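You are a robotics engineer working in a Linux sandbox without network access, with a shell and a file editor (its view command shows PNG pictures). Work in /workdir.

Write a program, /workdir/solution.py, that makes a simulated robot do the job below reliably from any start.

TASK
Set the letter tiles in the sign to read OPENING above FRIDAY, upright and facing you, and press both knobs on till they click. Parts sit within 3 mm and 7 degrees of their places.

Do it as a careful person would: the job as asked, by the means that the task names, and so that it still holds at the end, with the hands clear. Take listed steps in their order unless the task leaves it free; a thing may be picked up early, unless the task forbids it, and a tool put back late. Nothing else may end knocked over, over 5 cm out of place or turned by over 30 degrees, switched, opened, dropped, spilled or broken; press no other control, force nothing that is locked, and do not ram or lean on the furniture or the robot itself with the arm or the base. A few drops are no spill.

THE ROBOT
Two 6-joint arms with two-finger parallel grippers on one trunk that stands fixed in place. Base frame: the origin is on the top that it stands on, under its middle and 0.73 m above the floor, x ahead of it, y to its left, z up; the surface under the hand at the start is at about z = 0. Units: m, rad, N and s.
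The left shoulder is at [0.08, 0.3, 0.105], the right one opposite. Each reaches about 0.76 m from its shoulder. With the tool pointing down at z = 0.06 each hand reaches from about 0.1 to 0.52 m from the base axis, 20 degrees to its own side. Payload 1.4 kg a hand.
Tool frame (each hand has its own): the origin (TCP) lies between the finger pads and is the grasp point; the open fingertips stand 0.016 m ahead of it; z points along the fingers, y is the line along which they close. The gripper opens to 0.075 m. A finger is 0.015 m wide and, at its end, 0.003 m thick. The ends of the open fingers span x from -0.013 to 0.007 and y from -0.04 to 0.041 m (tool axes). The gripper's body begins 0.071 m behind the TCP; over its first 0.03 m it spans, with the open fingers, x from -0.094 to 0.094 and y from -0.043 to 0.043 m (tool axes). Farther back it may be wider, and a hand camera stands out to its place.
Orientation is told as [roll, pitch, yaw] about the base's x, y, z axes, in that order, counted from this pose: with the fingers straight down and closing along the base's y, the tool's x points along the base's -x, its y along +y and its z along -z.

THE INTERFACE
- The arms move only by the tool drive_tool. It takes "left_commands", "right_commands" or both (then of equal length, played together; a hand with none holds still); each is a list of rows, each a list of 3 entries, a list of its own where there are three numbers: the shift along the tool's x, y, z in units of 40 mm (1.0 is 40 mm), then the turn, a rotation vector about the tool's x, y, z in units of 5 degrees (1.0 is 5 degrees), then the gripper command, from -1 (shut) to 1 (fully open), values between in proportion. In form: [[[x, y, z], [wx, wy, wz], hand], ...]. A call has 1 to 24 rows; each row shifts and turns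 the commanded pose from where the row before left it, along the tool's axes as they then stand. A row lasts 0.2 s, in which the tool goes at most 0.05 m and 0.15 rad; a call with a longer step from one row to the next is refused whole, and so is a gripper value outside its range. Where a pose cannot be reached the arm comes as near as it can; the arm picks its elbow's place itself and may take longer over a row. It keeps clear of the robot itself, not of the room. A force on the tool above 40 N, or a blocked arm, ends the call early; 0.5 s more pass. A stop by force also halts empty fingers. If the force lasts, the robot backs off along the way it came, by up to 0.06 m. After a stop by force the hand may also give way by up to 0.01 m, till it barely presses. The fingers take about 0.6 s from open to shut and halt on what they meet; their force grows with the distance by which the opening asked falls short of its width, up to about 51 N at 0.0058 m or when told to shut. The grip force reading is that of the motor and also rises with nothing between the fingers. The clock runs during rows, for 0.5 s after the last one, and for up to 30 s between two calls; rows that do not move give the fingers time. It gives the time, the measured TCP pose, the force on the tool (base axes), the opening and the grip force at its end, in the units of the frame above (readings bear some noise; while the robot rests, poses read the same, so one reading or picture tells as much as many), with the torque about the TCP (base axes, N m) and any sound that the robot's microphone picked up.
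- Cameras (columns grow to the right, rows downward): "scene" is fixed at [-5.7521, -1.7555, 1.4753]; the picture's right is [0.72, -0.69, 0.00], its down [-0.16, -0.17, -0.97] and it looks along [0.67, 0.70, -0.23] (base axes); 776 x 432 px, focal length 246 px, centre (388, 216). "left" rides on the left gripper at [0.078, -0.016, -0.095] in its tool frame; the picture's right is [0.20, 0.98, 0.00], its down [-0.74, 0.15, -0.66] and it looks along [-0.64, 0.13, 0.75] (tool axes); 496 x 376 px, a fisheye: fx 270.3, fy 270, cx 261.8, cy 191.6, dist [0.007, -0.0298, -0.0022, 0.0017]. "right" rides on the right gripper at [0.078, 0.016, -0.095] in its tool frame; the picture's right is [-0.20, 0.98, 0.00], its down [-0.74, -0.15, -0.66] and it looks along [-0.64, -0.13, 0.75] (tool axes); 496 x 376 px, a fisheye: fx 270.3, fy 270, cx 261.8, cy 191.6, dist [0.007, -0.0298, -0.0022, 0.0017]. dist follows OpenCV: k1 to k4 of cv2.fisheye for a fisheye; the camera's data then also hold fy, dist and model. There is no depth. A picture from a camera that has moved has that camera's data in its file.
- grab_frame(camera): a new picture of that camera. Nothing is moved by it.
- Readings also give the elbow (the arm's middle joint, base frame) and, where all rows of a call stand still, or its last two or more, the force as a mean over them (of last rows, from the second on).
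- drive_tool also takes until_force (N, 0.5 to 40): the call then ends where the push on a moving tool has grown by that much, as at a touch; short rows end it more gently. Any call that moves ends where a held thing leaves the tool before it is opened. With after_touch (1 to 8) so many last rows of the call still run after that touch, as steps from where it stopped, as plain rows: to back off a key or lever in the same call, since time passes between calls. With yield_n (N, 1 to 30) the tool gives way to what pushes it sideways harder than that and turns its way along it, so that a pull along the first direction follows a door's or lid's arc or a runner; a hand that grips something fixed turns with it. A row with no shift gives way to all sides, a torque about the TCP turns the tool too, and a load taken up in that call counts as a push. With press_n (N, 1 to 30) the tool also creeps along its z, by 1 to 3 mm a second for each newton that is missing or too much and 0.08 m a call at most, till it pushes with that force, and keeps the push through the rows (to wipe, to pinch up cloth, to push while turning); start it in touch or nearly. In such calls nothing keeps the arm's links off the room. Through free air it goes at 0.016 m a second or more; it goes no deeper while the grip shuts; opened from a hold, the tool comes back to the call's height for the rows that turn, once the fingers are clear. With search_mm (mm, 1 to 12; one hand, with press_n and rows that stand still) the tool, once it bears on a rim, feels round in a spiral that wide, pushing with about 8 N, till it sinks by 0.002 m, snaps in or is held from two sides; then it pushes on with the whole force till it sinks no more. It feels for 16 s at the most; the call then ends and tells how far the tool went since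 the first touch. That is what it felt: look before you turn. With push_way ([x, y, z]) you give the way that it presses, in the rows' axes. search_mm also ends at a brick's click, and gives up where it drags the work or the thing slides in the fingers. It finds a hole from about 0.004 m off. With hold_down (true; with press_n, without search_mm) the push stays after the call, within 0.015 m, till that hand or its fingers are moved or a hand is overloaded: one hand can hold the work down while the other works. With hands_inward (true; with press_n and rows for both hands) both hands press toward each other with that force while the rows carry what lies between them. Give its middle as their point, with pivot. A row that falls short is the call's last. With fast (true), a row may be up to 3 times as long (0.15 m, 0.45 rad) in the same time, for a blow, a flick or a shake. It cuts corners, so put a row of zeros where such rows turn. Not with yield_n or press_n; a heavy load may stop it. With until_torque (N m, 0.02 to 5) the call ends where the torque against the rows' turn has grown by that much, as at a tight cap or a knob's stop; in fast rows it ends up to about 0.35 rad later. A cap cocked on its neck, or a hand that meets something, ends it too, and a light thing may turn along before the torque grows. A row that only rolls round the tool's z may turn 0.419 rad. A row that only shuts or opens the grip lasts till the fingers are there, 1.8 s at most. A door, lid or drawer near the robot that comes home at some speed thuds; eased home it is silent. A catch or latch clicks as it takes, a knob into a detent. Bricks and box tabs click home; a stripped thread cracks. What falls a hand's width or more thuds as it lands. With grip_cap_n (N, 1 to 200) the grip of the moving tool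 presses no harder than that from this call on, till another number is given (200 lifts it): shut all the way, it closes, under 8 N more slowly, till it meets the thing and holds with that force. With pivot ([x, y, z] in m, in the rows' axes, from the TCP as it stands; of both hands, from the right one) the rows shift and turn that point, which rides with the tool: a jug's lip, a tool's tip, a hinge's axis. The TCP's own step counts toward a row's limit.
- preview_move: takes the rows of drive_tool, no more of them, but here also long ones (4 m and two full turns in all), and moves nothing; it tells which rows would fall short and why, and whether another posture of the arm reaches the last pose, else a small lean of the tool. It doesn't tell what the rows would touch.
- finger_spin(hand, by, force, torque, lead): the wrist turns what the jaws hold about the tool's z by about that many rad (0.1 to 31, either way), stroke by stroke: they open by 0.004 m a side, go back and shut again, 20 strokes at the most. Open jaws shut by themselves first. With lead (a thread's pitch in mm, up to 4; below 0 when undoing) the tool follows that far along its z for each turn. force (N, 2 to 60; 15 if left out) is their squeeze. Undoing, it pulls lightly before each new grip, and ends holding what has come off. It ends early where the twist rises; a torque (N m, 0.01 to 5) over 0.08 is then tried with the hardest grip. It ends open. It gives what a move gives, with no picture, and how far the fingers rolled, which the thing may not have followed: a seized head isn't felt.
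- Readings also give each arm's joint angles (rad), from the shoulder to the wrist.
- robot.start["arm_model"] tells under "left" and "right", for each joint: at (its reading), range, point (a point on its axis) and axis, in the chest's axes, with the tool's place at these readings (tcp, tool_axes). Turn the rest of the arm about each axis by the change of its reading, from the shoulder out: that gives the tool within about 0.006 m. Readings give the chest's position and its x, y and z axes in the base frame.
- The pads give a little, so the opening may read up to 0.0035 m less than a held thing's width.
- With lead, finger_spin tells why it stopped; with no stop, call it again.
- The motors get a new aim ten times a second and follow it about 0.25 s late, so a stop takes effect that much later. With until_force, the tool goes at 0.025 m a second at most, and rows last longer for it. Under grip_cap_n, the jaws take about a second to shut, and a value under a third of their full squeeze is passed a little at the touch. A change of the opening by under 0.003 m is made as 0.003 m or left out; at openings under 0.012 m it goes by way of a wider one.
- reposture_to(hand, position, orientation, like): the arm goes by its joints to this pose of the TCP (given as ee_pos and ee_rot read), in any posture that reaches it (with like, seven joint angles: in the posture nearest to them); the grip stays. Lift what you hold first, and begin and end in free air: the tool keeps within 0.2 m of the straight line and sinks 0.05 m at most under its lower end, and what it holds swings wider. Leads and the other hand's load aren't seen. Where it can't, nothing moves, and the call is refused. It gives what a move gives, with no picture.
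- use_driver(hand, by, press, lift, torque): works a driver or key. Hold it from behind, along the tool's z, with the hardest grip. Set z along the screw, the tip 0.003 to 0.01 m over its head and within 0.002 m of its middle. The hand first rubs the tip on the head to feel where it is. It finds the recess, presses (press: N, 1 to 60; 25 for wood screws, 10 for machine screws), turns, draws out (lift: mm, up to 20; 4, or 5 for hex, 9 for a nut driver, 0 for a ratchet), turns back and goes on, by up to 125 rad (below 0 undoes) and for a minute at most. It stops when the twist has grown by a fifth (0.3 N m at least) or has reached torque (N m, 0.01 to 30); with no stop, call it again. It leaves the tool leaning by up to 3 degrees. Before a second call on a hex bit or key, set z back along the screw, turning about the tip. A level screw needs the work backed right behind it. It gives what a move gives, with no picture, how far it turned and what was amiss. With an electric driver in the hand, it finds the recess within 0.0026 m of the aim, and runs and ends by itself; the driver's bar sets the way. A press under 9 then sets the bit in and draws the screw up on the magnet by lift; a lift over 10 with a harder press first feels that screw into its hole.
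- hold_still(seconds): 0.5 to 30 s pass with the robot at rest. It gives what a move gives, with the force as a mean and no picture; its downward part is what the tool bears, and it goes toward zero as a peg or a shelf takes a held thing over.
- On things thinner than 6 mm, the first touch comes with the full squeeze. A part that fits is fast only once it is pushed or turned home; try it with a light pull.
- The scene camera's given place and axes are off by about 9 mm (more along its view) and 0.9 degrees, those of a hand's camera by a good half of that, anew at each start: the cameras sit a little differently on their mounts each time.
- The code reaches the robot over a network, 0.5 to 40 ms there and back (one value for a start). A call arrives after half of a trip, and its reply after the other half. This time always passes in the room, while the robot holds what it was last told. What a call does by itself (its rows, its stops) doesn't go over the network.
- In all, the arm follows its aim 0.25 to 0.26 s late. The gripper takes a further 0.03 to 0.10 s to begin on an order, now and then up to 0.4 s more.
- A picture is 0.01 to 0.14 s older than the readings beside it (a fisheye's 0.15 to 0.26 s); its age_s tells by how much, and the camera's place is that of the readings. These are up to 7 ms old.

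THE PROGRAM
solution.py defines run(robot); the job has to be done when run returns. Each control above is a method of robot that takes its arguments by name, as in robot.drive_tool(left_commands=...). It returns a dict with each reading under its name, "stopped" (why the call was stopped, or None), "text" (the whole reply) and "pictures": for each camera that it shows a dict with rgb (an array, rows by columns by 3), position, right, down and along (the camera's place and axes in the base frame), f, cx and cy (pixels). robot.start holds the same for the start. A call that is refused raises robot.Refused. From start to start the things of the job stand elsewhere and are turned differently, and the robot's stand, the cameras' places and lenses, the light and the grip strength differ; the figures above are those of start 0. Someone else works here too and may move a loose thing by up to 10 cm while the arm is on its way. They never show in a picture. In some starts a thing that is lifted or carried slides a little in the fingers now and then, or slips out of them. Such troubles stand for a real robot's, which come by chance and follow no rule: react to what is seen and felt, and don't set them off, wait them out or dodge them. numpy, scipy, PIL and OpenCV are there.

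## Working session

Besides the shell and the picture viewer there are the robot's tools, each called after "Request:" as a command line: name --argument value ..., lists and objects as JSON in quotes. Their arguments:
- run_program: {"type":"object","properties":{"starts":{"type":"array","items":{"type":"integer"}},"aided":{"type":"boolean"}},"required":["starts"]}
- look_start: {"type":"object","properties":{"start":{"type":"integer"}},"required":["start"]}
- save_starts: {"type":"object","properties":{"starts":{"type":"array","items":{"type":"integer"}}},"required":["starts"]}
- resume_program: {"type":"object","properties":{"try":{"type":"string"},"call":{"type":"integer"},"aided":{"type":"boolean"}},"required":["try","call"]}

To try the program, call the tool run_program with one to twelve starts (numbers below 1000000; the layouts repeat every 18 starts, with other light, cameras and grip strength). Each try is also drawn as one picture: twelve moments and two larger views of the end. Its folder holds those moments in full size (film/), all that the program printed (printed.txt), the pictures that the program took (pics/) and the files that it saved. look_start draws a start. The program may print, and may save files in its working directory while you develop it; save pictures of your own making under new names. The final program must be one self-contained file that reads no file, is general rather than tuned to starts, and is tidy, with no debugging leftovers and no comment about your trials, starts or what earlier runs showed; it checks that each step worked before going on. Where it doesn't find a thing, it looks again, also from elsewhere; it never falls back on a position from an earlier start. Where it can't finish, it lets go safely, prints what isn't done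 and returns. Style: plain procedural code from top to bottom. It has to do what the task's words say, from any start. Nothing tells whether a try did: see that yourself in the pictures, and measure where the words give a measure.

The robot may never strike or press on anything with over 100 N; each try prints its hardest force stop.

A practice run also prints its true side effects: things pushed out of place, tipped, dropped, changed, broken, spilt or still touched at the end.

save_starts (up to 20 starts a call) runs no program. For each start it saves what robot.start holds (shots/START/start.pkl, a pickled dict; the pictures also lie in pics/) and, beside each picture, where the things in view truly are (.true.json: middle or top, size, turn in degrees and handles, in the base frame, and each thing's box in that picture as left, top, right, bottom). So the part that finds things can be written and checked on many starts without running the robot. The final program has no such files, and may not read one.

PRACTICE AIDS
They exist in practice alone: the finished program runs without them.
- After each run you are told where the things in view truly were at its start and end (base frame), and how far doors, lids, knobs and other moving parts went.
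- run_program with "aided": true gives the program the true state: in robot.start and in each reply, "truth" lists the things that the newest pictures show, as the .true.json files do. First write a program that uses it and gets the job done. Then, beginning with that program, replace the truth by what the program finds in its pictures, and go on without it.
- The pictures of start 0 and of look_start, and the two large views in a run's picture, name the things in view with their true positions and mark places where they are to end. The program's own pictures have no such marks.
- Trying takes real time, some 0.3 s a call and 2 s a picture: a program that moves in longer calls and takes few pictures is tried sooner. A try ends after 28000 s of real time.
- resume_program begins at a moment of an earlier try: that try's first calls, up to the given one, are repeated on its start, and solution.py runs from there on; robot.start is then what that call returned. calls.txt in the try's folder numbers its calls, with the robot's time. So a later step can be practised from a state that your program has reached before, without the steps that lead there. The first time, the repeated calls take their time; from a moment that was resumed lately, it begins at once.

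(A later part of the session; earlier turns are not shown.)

Request:
run_program --starts '[171,175,166,189,193,184,178,207,211]'

```text
start 171: the program ran to its end; ended at 873 s after 552 calls; force stops 0; side effects: none; picture: runs/024_start171/film.png
truly, at the start (base frame, m): letter d tile middle [0.407, 0.202, 0.073], turned -108.0 degrees; letter n tile middle [0.39, 0.151, 0.073], turned -108.0 degrees; letter a tile middle [0.374, 0.099, 0.073], turned -108.0 degrees; letter i tile middle [0.357, 0.048, 0.073], turned -108.0 degrees; letter r tile middle [0.341, 0.224, 0.045], turned -108.0 degrees; letter g tile middle [0.324, 0.172, 0.045], turned -108.0 degrees; letter o tile middle [0.307, 0.121, 0.045], turned -108.0 degrees; letter y tile middle [0.394, -0.501, 0.073], turned -119.0 degrees; letter p tile middle [0.367, -0.548, 0.073], turned -119.0 degrees; letter i tile middle [0.315, -0.642, 0.073], turned -119.0 degrees; letter e tile middle [0.306, -0.514, 0.045], turned -119.0 degrees; letter f tile middle [0.28, -0.561, 0.045], turned -119.0 degrees; sign knob middle [0.377, -0.319, 0.012], turned 20.0 degrees; tile holder middle [0.349, 0.136, 0.026], turned -108.0 degrees; sign drawing middle [0.584, 0.084, 0.133], turned -89.0 degrees; tile holder middle [0.324, -0.554, 0.026], turned -119.0 degrees
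truly, at the end (base frame, m): letter d tile middle [0.28, -0.224, 0.045], turned -90.0 degrees; letter n tile middle [0.34, -0.2, 0.089], turned -90.0 degrees; letter a tile middle [0.28, -0.275, 0.045], turned -90.0 degrees; letter i tile middle [0.34, -0.25, 0.089], turned -90.0 degrees; letter r tile middle [0.28, -0.125, 0.045], turned -89.0 degrees; letter g tile middle [0.34, -0.349, 0.089], turned -90.0 degrees; letter o tile middle [0.34, -0.05, 0.089], turned -90.0 degrees; letter y tile middle [0.28, -0.324, 0.045], turned -90.0 degrees; letter p tile middle [0.34, -0.101, 0.089], turned -90.0 degrees; letter i tile middle [0.28, -0.175, 0.045], turned -90.0 degrees; letter e tile middle [0.34, -0.15, 0.089], turned -90.0 degrees; letter f tile middle [0.28, -0.075, 0.045], turned -90.0 degrees; letter n tile middle [0.34, -0.299, 0.089], turned -90.0 degrees; sign knob middle [0.34, -0.008, 0.123], turned 146.0 degrees; sign knob middle [0.34, -0.392, 0.123], turned 38.0 degrees; letter s tile middle [0.341, -0.595, 0.073], turned -119.0 degrees
The sign is set and both knobs have clicked.
calls 552 real 1624 cpu 101

start 175: the program ran to its end; ended at 850 s after 517 calls; force stops 0; side effects: none; picture: runs/024_start175/film.png
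truly, at the start (base frame, m): letter d tile middle [0.342, 0.227, 0.073], turned -108.0 degrees; letter n tile middle [0.325, 0.176, 0.073], turned -108.0 degrees; letter a tile middle [0.309, 0.125, 0.073], turned -108.0 degrees; letter i tile middle [0.292, 0.073, 0.073], turned -108.0 degrees; letter r tile middle [0.275, 0.249, 0.045], turned -108.0 degrees; letter g tile middle [0.259, 0.197, 0.045], turned -108.0 degrees; letter o tile middle [0.242, 0.146, 0.045], turned -108.0 degrees; letter y tile middle [0.503, -0.467, 0.073], turned -100.0 degrees; letter p tile middle [0.494, -0.52, 0.073], turned -100.0 degrees; letter i tile middle [0.475, -0.627, 0.073], turned -100.0 degrees; letter e tile middle [0.425, -0.508, 0.045], turned -100.0 degrees; letter f tile middle [0.415, -0.561, 0.045], turned -100.0 degrees; letter n tile middle [0.406, -0.614, 0.045], turned -100.0 degrees; sign knob middle [0.311, -0.296, 0.024], turned -21.0 degrees; tile holder middle [0.284, 0.161, 0.026], turned -108.0 degrees; sign drawing middle [0.538, 0.124, 0.133], turned -90.0 degrees
truly, at the end (base frame, m): letter d tile middle [0.28, -0.225, 0.045], turned -90.0 degrees; letter n tile middle [0.34, -0.2, 0.089], turned -90.0 degrees; letter a tile middle [0.28, -0.274, 0.045], turned -91.0 degrees; letter i tile middle [0.28, -0.175, 0.045], turned -90.0 degrees; letter r tile middle [0.28, -0.124, 0.045], turned -90.0 degrees; letter g tile middle [0.34, -0.349, 0.089], turned -90.0 degrees; letter o tile middle [0.34, -0.051, 0.089], turned -90.0 degrees; letter y tile middle [0.28, -0.324, 0.045], turned -90.0 degrees; letter p tile middle [0.34, -0.099, 0.089], turned -90.0 degrees; letter i tile middle [0.34, -0.25, 0.089], turned -90.0 degrees; letter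 e tile middle [0.34, -0.151, 0.089], turned -90.0 degrees; letter f tile middle [0.28, -0.076, 0.045], turned -90.0 degrees; letter n tile middle [0.34, -0.299, 0.089], turned -89.0 degrees; sign knob middle [0.34, -0.008, 0.123], turned 138.0 degrees; sign knob middle [0.34, -0.392, 0.123], turned 36.0 degrees; letter s tile middle [0.485, -0.573, 0.073], turned -100.0 degrees
The sign is set and both knobs have clicked.
calls 517 real 1575 cpu 100

start 166: the program ran to its end; ended at 755 s after 475 calls; force stops 0; side effects: none; picture: runs/024_start166/film.png
truly, at the start (base frame, m): letter d tile middle [0.349, 0.382, 0.073], turned -54.0 degrees; letter n tile middle [0.38, 0.338, 0.073], turned -54.0 degrees; letter a tile middle [0.412, 0.294, 0.073], turned -54.0 degrees; letter i tile middle [0.439, 0.247, 0.073], turned -54.0 degrees; letter r tile middle [0.292, 0.341, 0.045], turned -54.0 degrees; letter g tile middle [0.324, 0.297, 0.045], turned -54.0 degrees; letter o tile middle [0.355, 0.253, 0.045], turned -54.0 degrees; letter y tile middle [0.436, -0.403, 0.073], turned -85.0 degrees; letter p tile middle [0.44, -0.457, 0.073], turned -85.0 degrees; letter i tile middle [0.449, -0.564, 0.073], turned -85.0 degrees; letter e tile middle [0.37, -0.463, 0.045], turned -85.0 degrees; letter f tile middle [0.375, -0.516, 0.045], turned -85.0 degrees; letter n tile middle [0.379, -0.57, 0.045], turned -85.0 degrees; sign knob middle [0.212, 0.0, 0.012], turned -75.0 degrees; sign knob middle [0.298, -0.262, 0.024], turned -33.0 degrees; tile holder middle [0.368, 0.295, 0.026], turned -54.0 degrees
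truly, at the end (base frame, m): letter d tile middle [0.28, -0.126, 0.045], turned -90.0 degrees; letter n tile middle [0.34, -0.101, 0.089], turned -90.0 degrees; letter a tile middle [0.28, -0.175, 0.045], turned -89.0 degrees; letter i tile middle [0.28, -0.075, 0.045], turned -90.0 degrees; letter r tile middle [0.28, -0.025, 0.045], turned -90.0 degrees; letter g tile middle [0.34, -0.25, 0.089], turned -90.0 degrees; letter o tile middle [0.34, 0.049, 0.089], turned -90.0 degrees; letter y tile middle [0.28, -0.224, 0.045], turned -90.0 degrees; letter p tile middle [0.34, 0.0, 0.089], turned -90.0 degrees; letter i tile middle [0.34, -0.15, 0.089], turned -90.0 degrees; letter e tile middle [0.34, -0.05, 0.089], turned -90.0 degrees; letter f tile middle [0.28, 0.024, 0.045], turned -90.0 degrees; letter n tile middle [0.34, -0.2, 0.089], turned -89.0 degrees; sign knob middle [0.34, 0.092, 0.123], turned 41.0 degrees; sign knob middle [0.34, -0.292, 0.123], turned 41.0 degrees; letter s tile middle [0.452, -0.514, 0.073], turned -84.0 degrees
The sign is set and both knobs have clicked.
calls 475 real 1481 cpu 89

start 189: the program ran to its end; ended at 883 s after 543 calls; force stops 0; side effects: none; picture: runs/024_start189/film.png
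truly, at the start (base frame, m): letter d tile middle [0.407, 0.202, 0.073], turned -108.0 degrees; letter n tile middle [0.39, 0.151, 0.073], turned -108.0 degrees; letter a tile middle [0.374, 0.099, 0.073], turned -108.0 degrees; letter i tile middle [0.357, 0.048, 0.073], turned -108.0 degrees; letter r tile middle [0.341, 0.224, 0.045], turned -108.0 degrees; letter g tile middle [0.324, 0.172, 0.045], turned -108.0 degrees; letter o tile middle [0.307, 0.121, 0.045], turned -108.0 degrees; letter y tile middle [0.394, -0.501, 0.073], turned -119.0 degrees; letter p tile middle [0.367, -0.548, 0.073], turned -119.0 degrees; letter i tile middle [0.315, -0.642, 0.073], turned -119.0 degrees; letter e tile middle [0.306, -0.514, 0.045], turned -119.0 degrees; letter f tile middle [0.28, -0.561, 0.045], turned -119.0 degrees; letter n tile middle [0.254, -0.608, 0.045], turned -119.0 degrees; sign knob middle [0.224, -0.115, 0.012], turned 44.0 degrees; sign knob middle [0.377, -0.319, 0.012], turned 20.0 degrees; tile holder middle [0.349, 0.136, 0.026], turned -108.0 degrees
truly, at the end (base frame, m): letter d tile middle [0.28, -0.225, 0.045], turned -90.0 degrees; letter n tile middle [0.34, -0.2, 0.089], turned -90.0 degrees; letter a tile middle [0.28, -0.275, 0.045], turned -90.0 degrees; letter i tile middle [0.34, -0.249, 0.089], turned -90.0 degrees; letter r tile middle [0.28, -0.126, 0.045], turned -89.0 degrees; letter g tile middle [0.34, -0.35, 0.089], turned -90.0 degrees; letter o tile middle [0.34, -0.05, 0.089], turned -90.0 degrees; letter y tile middle [0.28, -0.324, 0.045], turned -90.0 degrees; letter p tile middle [0.34, -0.1, 0.089], turned -90.0 degrees; letter i tile middle [0.28, -0.175, 0.045], turned -90.0 degrees; letter e tile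 middle [0.34, -0.15, 0.089], turned -90.0 degrees; letter f tile middle [0.28, -0.075, 0.045], turned -90.0 degrees; letter n tile middle [0.34, -0.299, 0.089], turned -89.0 degrees; sign knob middle [0.34, -0.392, 0.123], turned 50.0 degrees; sign knob middle [0.34, -0.008, 0.123], turned 144.0 degrees; letter s tile middle [0.343, -0.596, 0.073], turned -120.0 degrees
The sign is set and both knobs have clicked.
calls 543 real 1705 cpu 107

start 193: the program ran to its end; ended at 860 s after 533 calls; force stops 0; side effects: none; picture: runs/024_start193/film.png
truly, at the start (base frame, m): letter d tile middle [0.342, 0.227, 0.073], turned -108.0 degrees; letter n tile middle [0.325, 0.176, 0.073], turned -108.0 degrees; letter a tile middle [0.309, 0.125, 0.073], turned -108.0 degrees; letter i tile middle [0.292, 0.073, 0.073], turned -108.0 degrees; letter r tile middle [0.275, 0.249, 0.045], turned -108.0 degrees; letter g tile middle [0.259, 0.197, 0.045], turned -108.0 degrees; letter o tile middle [0.242, 0.146, 0.045], turned -108.0 degrees; letter y tile middle [0.503, -0.467, 0.073], turned -100.0 degrees; letter p tile middle [0.494, -0.52, 0.073], turned -100.0 degrees; letter i tile middle [0.475, -0.627, 0.073], turned -100.0 degrees; letter e tile middle [0.425, -0.508, 0.045], turned -100.0 degrees; letter f tile middle [0.415, -0.561, 0.045], turned -100.0 degrees; letter n tile middle [0.406, -0.614, 0.045], turned -100.0 degrees; sign knob middle [0.39, -0.176, 0.012], turned -141.0 degrees; sign knob middle [0.311, -0.296, 0.024], turned -21.0 degrees; tile holder middle [0.284, 0.161, 0.026], turned -108.0 degrees
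truly, at the end (base frame, m): letter d tile middle [0.28, -0.226, 0.045], turned -90.0 degrees; letter n tile middle [0.34, -0.199, 0.089], turned -90.0 degrees; letter a tile middle [0.28, -0.274, 0.045], turned -90.0 degrees; letter i tile middle [0.28, -0.175, 0.045], turned -90.0 degrees; letter r tile middle [0.28, -0.124, 0.045], turned -90.0 degrees; letter g tile middle [0.34, -0.349, 0.089], turned -90.0 degrees; letter o tile middle [0.34, -0.05, 0.089], turned -90.0 degrees; letter y tile middle [0.28, -0.324, 0.045], turned -90.0 degrees; letter p tile middle [0.34, -0.101, 0.089], turned -90.0 degrees; letter i tile middle [0.34, -0.25, 0.089], turned -90.0 degrees; letter e tile middle [0.34, -0.15, 0.089], turned -90.0 degrees; letter f tile middle [0.28, -0.076, 0.045], turned -90.0 degrees; letter n tile middle [0.34, -0.299, 0.089], turned -90.0 degrees; sign knob middle [0.34, -0.008, 0.123], turned 133.0 degrees; sign knob middle [0.34, -0.392, 0.123], turned 44.0 degrees; letter s tile middle [0.484, -0.573, 0.073], turned -100.0 degrees
The sign is set and both knobs have clicked.
calls 533 real 1711 cpu 108

start 184: the program ran to its end; ended at 764 s after 476 calls; force stops 0; side effects: none; picture: runs/024_start184/film.png
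truly, at the start (base frame, m): letter d tile middle [0.349, 0.382, 0.073], turned -54.0 degrees; letter n tile middle [0.38, 0.338, 0.073], turned -54.0 degrees; letter a tile middle [0.412, 0.294, 0.073], turned -54.0 degrees; letter i tile middle [0.439, 0.249, 0.073], turned -54.0 degrees; letter r tile middle [0.292, 0.341, 0.045], turned -54.0 degrees; letter g tile middle [0.324, 0.297, 0.045], turned -54.0 degrees; letter o tile middle [0.355, 0.253, 0.045], turned -54.0 degrees; letter y tile middle [0.436, -0.403, 0.073], turned -85.0 degrees; letter p tile middle [0.44, -0.457, 0.073], turned -85.0 degrees; letter i tile middle [0.449, -0.564, 0.073], turned -85.0 degrees; letter e tile middle [0.37, -0.463, 0.045], turned -85.0 degrees; letter f tile middle [0.375, -0.516, 0.045], turned -85.0 degrees; letter n tile middle [0.379, -0.57, 0.045], turned -85.0 degrees; sign knob middle [0.212, 0.0, 0.012], turned -75.0 degrees; sign knob middle [0.298, -0.262, 0.024], turned -33.0 degrees; tile holder middle [0.368, 0.295, 0.026], turned -54.0 degrees
truly, at the end (base frame, m): letter d tile middle [0.28, -0.125, 0.045], turned -89.0 degrees; letter n tile middle [0.34, -0.099, 0.089], turned -90.0 degrees; letter a tile middle [0.28, -0.176, 0.045], turned -89.0 degrees; letter i tile middle [0.28, -0.075, 0.045], turned -90.0 degrees; letter r tile middle [0.28, -0.024, 0.045], turned -90.0 degrees; letter g tile middle [0.34, -0.249, 0.089], turned -90.0 degrees; letter o tile middle [0.34, 0.049, 0.089], turned -90.0 degrees; letter y tile middle [0.28, -0.225, 0.045], turned -90.0 degrees; letter p tile middle [0.34, 0.001, 0.089], turned -90.0 degrees; letter i tile middle [0.34, -0.15, 0.089], turned -90.0 degrees; letter e tile middle [0.34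, -0.051, 0.089], turned -90.0 degrees; letter f tile middle [0.28, 0.025, 0.045], turned -90.0 degrees; letter n tile middle [0.34, -0.201, 0.089], turned -89.0 degrees; sign knob middle [0.34, -0.292, 0.123], turned 43.0 degrees; sign knob middle [0.34, 0.092, 0.123], turned 146.0 degrees; letter s tile middle [0.445, -0.511, 0.073], turned -86.0 degrees
The sign is set and both knobs have clicked.
calls 476 real 1470 cpu 90

start 178: the program ran to its end; ended at 721 s after 439 calls; force stops 0; side effects: none; picture: runs/024_start178/film.png
truly, at the start (base frame, m): letter d tile middle [0.402, 0.428, 0.073], turned -82.0 degrees; letter n tile middle [0.409, 0.374, 0.073], turned -82.0 degrees; letter a tile middle [0.411, 0.32, 0.073], turned -82.0 degrees; letter i tile middle [0.424, 0.267, 0.073], turned -82.0 degrees; letter r tile middle [0.333, 0.418, 0.045], turned -82.0 degrees; letter g tile middle [0.34, 0.365, 0.045], turned -82.0 degrees; letter o tile middle [0.347, 0.311, 0.045], turned -82.0 degrees; letter y tile middle [0.509, -0.196, 0.073], turned -126.0 degrees; letter p tile middle [0.477, -0.24, 0.073], turned -126.0 degrees; letter i tile middle [0.41, -0.325, 0.073], turned -126.0 degrees; letter e tile middle [0.421, -0.199, 0.045], turned -126.0 degrees; letter f tile middle [0.389, -0.243, 0.045], turned -126.0 degrees; letter n tile middle [0.358, -0.287, 0.045], turned -126.0 degrees; sign knob middle [0.344, 0.497, 0.012], turned -140.0 degrees; sign knob middle [0.313, 0.008, 0.024], turned -5.0 degrees; letter s tile middle [0.446, -0.284, 0.073], turned -126.0 degrees
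truly, at the end (base frame, m): letter d tile middle [0.28, -0.026, 0.045], turned -90.0 degrees; letter n tile middle [0.34, -0.001, 0.089], turned -90.0 degrees; letter a tile middle [0.28, -0.076, 0.045], turned -90.0 degrees; letter i tile middle [0.28, 0.025, 0.045], turned -90.0 degrees; letter r tile middle [0.28, 0.076, 0.045], turned -90.0 degrees; letter g tile middle [0.34, -0.149, 0.089], turned -90.0 degrees; letter o tile middle [0.34, 0.149, 0.089], turned -90.0 degrees; letter y tile middle [0.28, -0.126, 0.045], turned -91.0 degrees; letter p tile middle [0.34, 0.1, 0.089], turned -90.0 degrees; letter i tile middle [0.34, -0.05, 0.089], turned -90.0 degrees; letter e tile middle [0.34, 0.05, 0.089], turned -90.0 degrees; letter f tile middle [0.28, 0.125, 0.045], turned -90.0 degrees; letter n tile middle [0.34, -0.099, 0.089], turned -90.0 degrees; sign knob middle [0.34, 0.192, 0.123], turned 147.0 degrees; sign knob middle [0.34, -0.192, 0.123], turned 136.0 degrees; tile holder middle [0.379, 0.343, 0.026], turned -83.0 degrees
The sign is set and both knobs have clicked.
calls 439 real 1451 cpu 99

start 207: the program ran to its end; ended at 1049 s after 627 calls; force stops 0; side effects: none; picture: runs/024_start207/film.png
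truly, at the start (base frame, m): letter d tile middle [0.407, 0.202, 0.073], turned -108.0 degrees; letter n tile middle [0.39, 0.151, 0.073], turned -108.0 degrees; letter a tile middle [0.374, 0.099, 0.073], turned -108.0 degrees; letter i tile middle [0.357, 0.048, 0.073], turned -108.0 degrees; letter r tile middle [0.341, 0.224, 0.045], turned -108.0 degrees; letter g tile middle [0.324, 0.172, 0.045], turned -108.0 degrees; letter o tile middle [0.307, 0.121, 0.045], turned -108.0 degrees; letter y tile middle [0.394, -0.501, 0.073], turned -119.0 degrees; letter p tile middle [0.367, -0.548, 0.073], turned -119.0 degrees; letter i tile middle [0.315, -0.642, 0.073], turned -119.0 degrees; letter e tile middle [0.306, -0.514, 0.045], turned -119.0 degrees; letter f tile middle [0.28, -0.561, 0.045], turned -119.0 degrees; letter n tile middle [0.254, -0.608, 0.045], turned -119.0 degrees; sign knob middle [0.224, -0.115, 0.012], turned 44.0 degrees; sign knob middle [0.377, -0.319, 0.012], turned 20.0 degrees; tile holder middle [0.349, 0.136, 0.026], turned -108.0 degrees
truly, at the end (base frame, m): letter d tile middle [0.28, -0.226, 0.045], turned -90.0 degrees; letter n tile middle [0.34, -0.2, 0.089], turned -90.0 degrees; letter a tile middle [0.28, -0.275, 0.045], turned -91.0 degrees; letter i tile middle [0.34, -0.251, 0.089], turned -90.0 degrees; letter r tile middle [0.28, -0.126, 0.045], turned -89.0 degrees; letter g tile middle [0.34, -0.351, 0.089], turned -90.0 degrees; letter o tile middle [0.34, -0.05, 0.089], turned -90.0 degrees; letter y tile middle [0.28, -0.324, 0.045], turned -90.0 degrees; letter p tile middle [0.34, -0.1, 0.089], turned -91.0 degrees; letter i tile middle [0.28, -0.175, 0.045], turned -90.0 degrees; letter e tile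 middle [0.34, -0.151, 0.089], turned -90.0 degrees; letter f tile middle [0.28, -0.076, 0.045], turned -90.0 degrees; letter n tile middle [0.34, -0.3, 0.089], turned -90.0 degrees; sign knob middle [0.34, -0.392, 0.123], turned 51.0 degrees; sign knob middle [0.34, -0.008, 0.123], turned 41.0 degrees; letter s tile middle [0.341, -0.595, 0.073], turned -119.0 degrees
The sign is set and both knobs have clicked.
calls 627 real 1859 cpu 154

start 211: the program ran to its end; ended at 870 s after 534 calls; force stops 1, the hardest at 40 N; side effects: none; picture: runs/024_start211/film.png
truly, at the start (base frame, m): letter d tile middle [0.342, 0.227, 0.073], turned -108.0 degrees; letter n tile middle [0.325, 0.176, 0.073], turned -108.0 degrees; letter a tile middle [0.309, 0.125, 0.073], turned -108.0 degrees; letter i tile middle [0.292, 0.073, 0.073], turned -108.0 degrees; letter r tile middle [0.275, 0.249, 0.045], turned -108.0 degrees; letter g tile middle [0.259, 0.197, 0.045], turned -108.0 degrees; letter o tile middle [0.242, 0.146, 0.045], turned -108.0 degrees; letter y tile middle [0.503, -0.467, 0.073], turned -100.0 degrees; letter p tile middle [0.494, -0.52, 0.073], turned -100.0 degrees; letter i tile middle [0.475, -0.627, 0.073], turned -100.0 degrees; letter e tile middle [0.425, -0.508, 0.045], turned -100.0 degrees; letter f tile middle [0.415, -0.561, 0.045], turned -100.0 degrees; letter n tile middle [0.406, -0.614, 0.045], turned -100.0 degrees; sign knob middle [0.311, -0.296, 0.024], turned -21.0 degrees; tile holder middle [0.284, 0.161, 0.026], turned -108.0 degrees; sign drawing middle [0.538, 0.124, 0.133], turned -90.0 degrees
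truly, at the end (base frame, m): letter d tile middle [0.28, -0.225, 0.045], turned -90.0 degrees; letter n tile middle [0.34, -0.201, 0.089], turned -90.0 degrees; letter a tile middle [0.28, -0.274, 0.045], turned -91.0 degrees; letter i tile middle [0.28, -0.175, 0.045], turned -90.0 degrees; letter r tile middle [0.28, -0.126, 0.045], turned -90.0 degrees; letter g tile middle [0.34, -0.349, 0.089], turned -90.0 degrees; letter o tile middle [0.34, -0.05, 0.089], turned -90.0 degrees; letter y tile middle [0.28, -0.325, 0.045], turned -90.0 degrees; letter p tile middle [0.34, -0.1, 0.089], turned -89.0 degrees; letter i tile middle [0.34, -0.25, 0.089], turned -90.0 degrees; letter e tile middle [0.34, -0.15, 0.089], turned -91.0 degrees; letter f tile middle [0.28, -0.075, 0.045], turned -89.0 degrees; letter n tile middle [0.34, -0.3, 0.089], turned -90.0 degrees; sign knob middle [0.34, -0.008, 0.123], turned 141.0 degrees; sign knob middle [0.34, -0.392, 0.123], turned 54.0 degrees; letter s tile middle [0.486, -0.574, 0.073], turned -100.0 degrees
The sign is set and both knobs have clicked.
calls 534 real 1676 cpu 111
```

```bash
cd /workdir; ls runs/024_start211; grep -E "trying anew|blocked|Not done|straight|wrist stop|better place" runs/024_start*/log.txt | sed 's/  */ /g' | cut -c1-220
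```

```text
calls.pkl
calls.txt
film
film.png
log.txt
looks.pkl
pics
printed.txt
solution.py
runs/024_start166/log.txt: 42 PRINT the second knob: to a better place with the right hand
runs/024_start171/log.txt: 51 PRINT the first knob: to a better place with the right hand
runs/024_start171/log.txt: 70 PRINT the second knob: to a better place with the right hand
runs/024_start171/log.txt: 108 blocked 13.49 0.00
runs/024_start171/log.txt: 235 blocked 12.66 0.00
runs/024_start171/log.txt: 241 blocked 12.94 0.00
runs/024_start171/log.txt: 249 blocked 13.08 0.00
runs/024_start171/log.txt: 257 blocked 12.68 0.00
runs/024_start171/log.txt: 262 blocked 12.92 0.00
runs/024_start171/log.txt: 268 blocked 14.49 0.00
runs/024_start171/log.txt: 402 blocked 10.24 0.00
runs/024_start171/log.txt: 410 blocked 14.91 0.00
runs/024_start171/log.txt: 414 blocked 14.61 0.00
runs/024_start171/log.txt: 422 blocked 13.73 0.00
runs/024_start175/log.txt: 44 PRINT the first knob: to a better place with the right hand
runs/024_start175/log.txt: 63 PRINT the second knob: to a better place with the right hand
runs/024_start175/log.txt: 107 wrist stop right [-23.0 41.3 43.7 83.5 90.6 -108.7] [-0.6 1.1 -0.6 2.4 0.7 -0.7]
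runs/024_start175/log.txt: 144 blocked 14.38 0.00
runs/024_start175/log.txt: 185 blocked 16.41 0.00
runs/024_start175/log.txt: 215 PRINT the right fixture is not seen where it was; trying anew
runs/024_start175/log.txt: 242 PRINT the right arm was stopped: right hand out of reach, approached as far as the arm can: row 7 (row 7: the arm can't take that pose from this posture; short by 0.008 m and 0.052 rad); tr
runs/024_start175/log.txt: 423 blocked 15.09 0.00
runs/024_start178/log.txt: 44 PRINT the second knob: to a better place with the right hand
runs/024_start178/log.txt: 154 PRINT the fingers do not pass down over tile A; trying anew
runs/024_start178/log.txt: 306 blocked 17.66 0.00
runs/024_start178/log.txt: 377 PRINT the first knob slipped out of the left hand; trying anew
runs/024_start178/log.txt: 381 PRINT the first knob: to a better place with the left hand
runs/024_start184/log.txt: 42 PRINT the second knob: to a better place with the right hand
runs/024_start184/log.txt: 195 wrist stop right [-39.0 49.4 39.2 82.5 88.0 45.4] [0.4 1.0 -0.6 3.2 0.3 0.4]
runs/024_start184/log.txt: 404 PRINT the second knob lies otherwise than thought; trying anew
runs/024_start189/log.txt: 53 PRINT the first knob: to a better place with the right hand
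runs/024_start189/log.txt: 71 PRINT the second knob: to a better place with the right hand
runs/024_start189/log.txt: 112 blocked 12.87 0.00
runs/024_start189/log.txt: 118 blocked 12.67 0.00
runs/024_start189/log.txt: 124 blocked 13.02 0.00
runs/024_start189/log.txt: 130 blocked 13.17 0.00
runs/024_start189/log.txt: 175 blocked 17.29 0.00
runs/024_start189/log.txt: 287 blocked 14.04 0.54
runs/024_start189/log.txt: 396 blocked 17.60 0.00
runs/024_start189/log.txt: 463 wrist stop right [-89.0 8.3 123.9 76.6 66.1 37.6] [0.1 -0.7 -1.8 2.5 0.1 0.5]
runs/024_start189/log.txt: 487 PRINT the first knob: to a better place with the right hand
runs/024_start193/log.txt: 44 PRINT the first knob: to a better place with the right hand
runs/024_start193/log.txt: 46 PRINT the first knob lies otherwise than thought; trying anew
runs/024_start193/log.txt: 47 PRINT the second knob: to a better place with the right hand
runs/024_start193/log.txt: 66 PRINT the first knob: to a better place with the right hand
runs/024_start193/log.txt: 116 blocked 14.89 0.00
runs/024_start193/log.txt: 145 wrist stop right [-23.5 41.8 42.7 83.5 90.2 -109.3] [-0.3 0.6 0.3 2.6 0.6 -0.6]
runs/024_start193/log.txt: 181 blocked 15.25 0.00
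runs/024_start193/log.txt: 205 blocked 14.72 0.00
runs/024_start193/log.txt: 217 PRINT the fingers do not pass down over tile I; trying anew
runs/024_start193/log.txt: 222 PRINT the fingers do not pass down over tile I; trying anew
runs/024_start193/log.txt: 227 PRINT the fingers do not pass down over tile I; trying anew
runs/024_start193/log.txt: 240 PRINT the right arm does not reach slot sign 1.5; trying anew
runs/024_start193/log.txt: 506 wrist stop right [-91.3 27.6 96.4 81.8 66.0 32.5] [-0.3 -2.1 -0.9 2.4 -0.1 0.4]
runs/024_start207/log.txt: 52 PRINT the first knob: to a better place with the right hand
runs/024_start207/log.txt: 72 PRINT the second knob: to a better place with the right hand
runs/024_start207/log.txt: 250 blocked 16.23 0.00
runs/024_start207/log.txt: 424 PRINT the first knob slipped out of the left hand; trying anew
runs/024_start207/log.txt: 511 PRINT the first knob: to a better place with the left hand
runs/024_start207/log.txt: 520 PRINT the first knob is not gripped; trying anew
runs/024_start207/log.txt: 521 PRINT the first knob: to a better place with the right hand
runs/024_start207/log.txt: 527 PRINT the first knob lies otherwise than thought; trying anew
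runs/024_start207/log.txt: 528 PRINT the first knob: to a better place with the right hand
runs/024_start207/log.txt: 530 PRINT the first knob lies otherwise than thought; trying anew
runs/024_start207/log.txt: 531 PRINT the first knob: to a better place with the right hand
runs/024_start207/log.txt: 538 PRINT the first knob is not gripped; trying anew
runs/024_start207/log.txt: 539 PRINT the first knob: to a better place with the right hand
runs/024_start207/log.txt: 543 PRINT the first knob lies otherwise than thought; trying anew
runs/024_start207/log.txt: 544 PRINT the first knob: to a better place with the right hand
runs/024_start207/log.txt: 546 PRINT the first knob lies otherwise than thought; trying anew
runs/024_start207/log.txt: 547 PRINT the first knob: to a better place with the right hand
runs/024_start207/log.txt: 549 PRINT the first knob lies otherwise than thought; trying anew
runs/024_start207/log.txt: 550 PRINT the first knob: to a better place with the right hand
runs/024_start211/log.txt: 44 PRINT the first knob: to a better place with the right hand
runs/024_start211/log.txt: 46 PRINT the first knob lies otherwise than thought; trying anew
runs/024_start211/log.txt: 47 PRINT the second knob: to a better place with the right hand
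runs/024_start211/log.txt: 54 PRINT the right arm was stopped: stopped in row 3 (right hand): the force on the tool passed its limit at 40 N (the readings are from after the stop); the commanded pose is now the measured 
runs/024_start211/log.txt: 56 PRINT the first knob: to a better place with the right hand
runs/024_start211/log.txt: 77 PRINT the second knob: to a better place with the right hand
runs/024_start211/log.txt: 117 wrist stop right [-23.4 41.0 44.1 83.6 90.6 -109.1] [-0.4 1.3 -0.9 2.6 0.7 -0.7]
runs/024_start211/log.txt: 133 blocked 16.03 0.00
runs/024_start211/log.txt: 157 blocked 16.47 0.00
runs/024_start211/log.txt: 201 blocked 14.54 0.00
runs/024_start211/log.txt: 223 blocked 17.33 0.00
runs/024_start211/log.txt: 235 PRINT the right fixture is not seen where it was; trying anew
runs/024_start211/log.txt: 236 wrist stop right [-38.4 49.2 18.2 78.5 104.3 54.7] [-0.6 -0.4 -0.6 3.1 0.4 -0.7]
runs/024_start211/log.txt: 375 wrist stop left [62.5 48.9 42.5 76.1 83.2 -24.6] [0.8 1.6 -3.3 2.4 -0.0 0.7]
runs/024_start211/log.txt: 379 blocked 16.06 0.00
runs/024_start211/log.txt: 425 blocked 16.16 0.00
```

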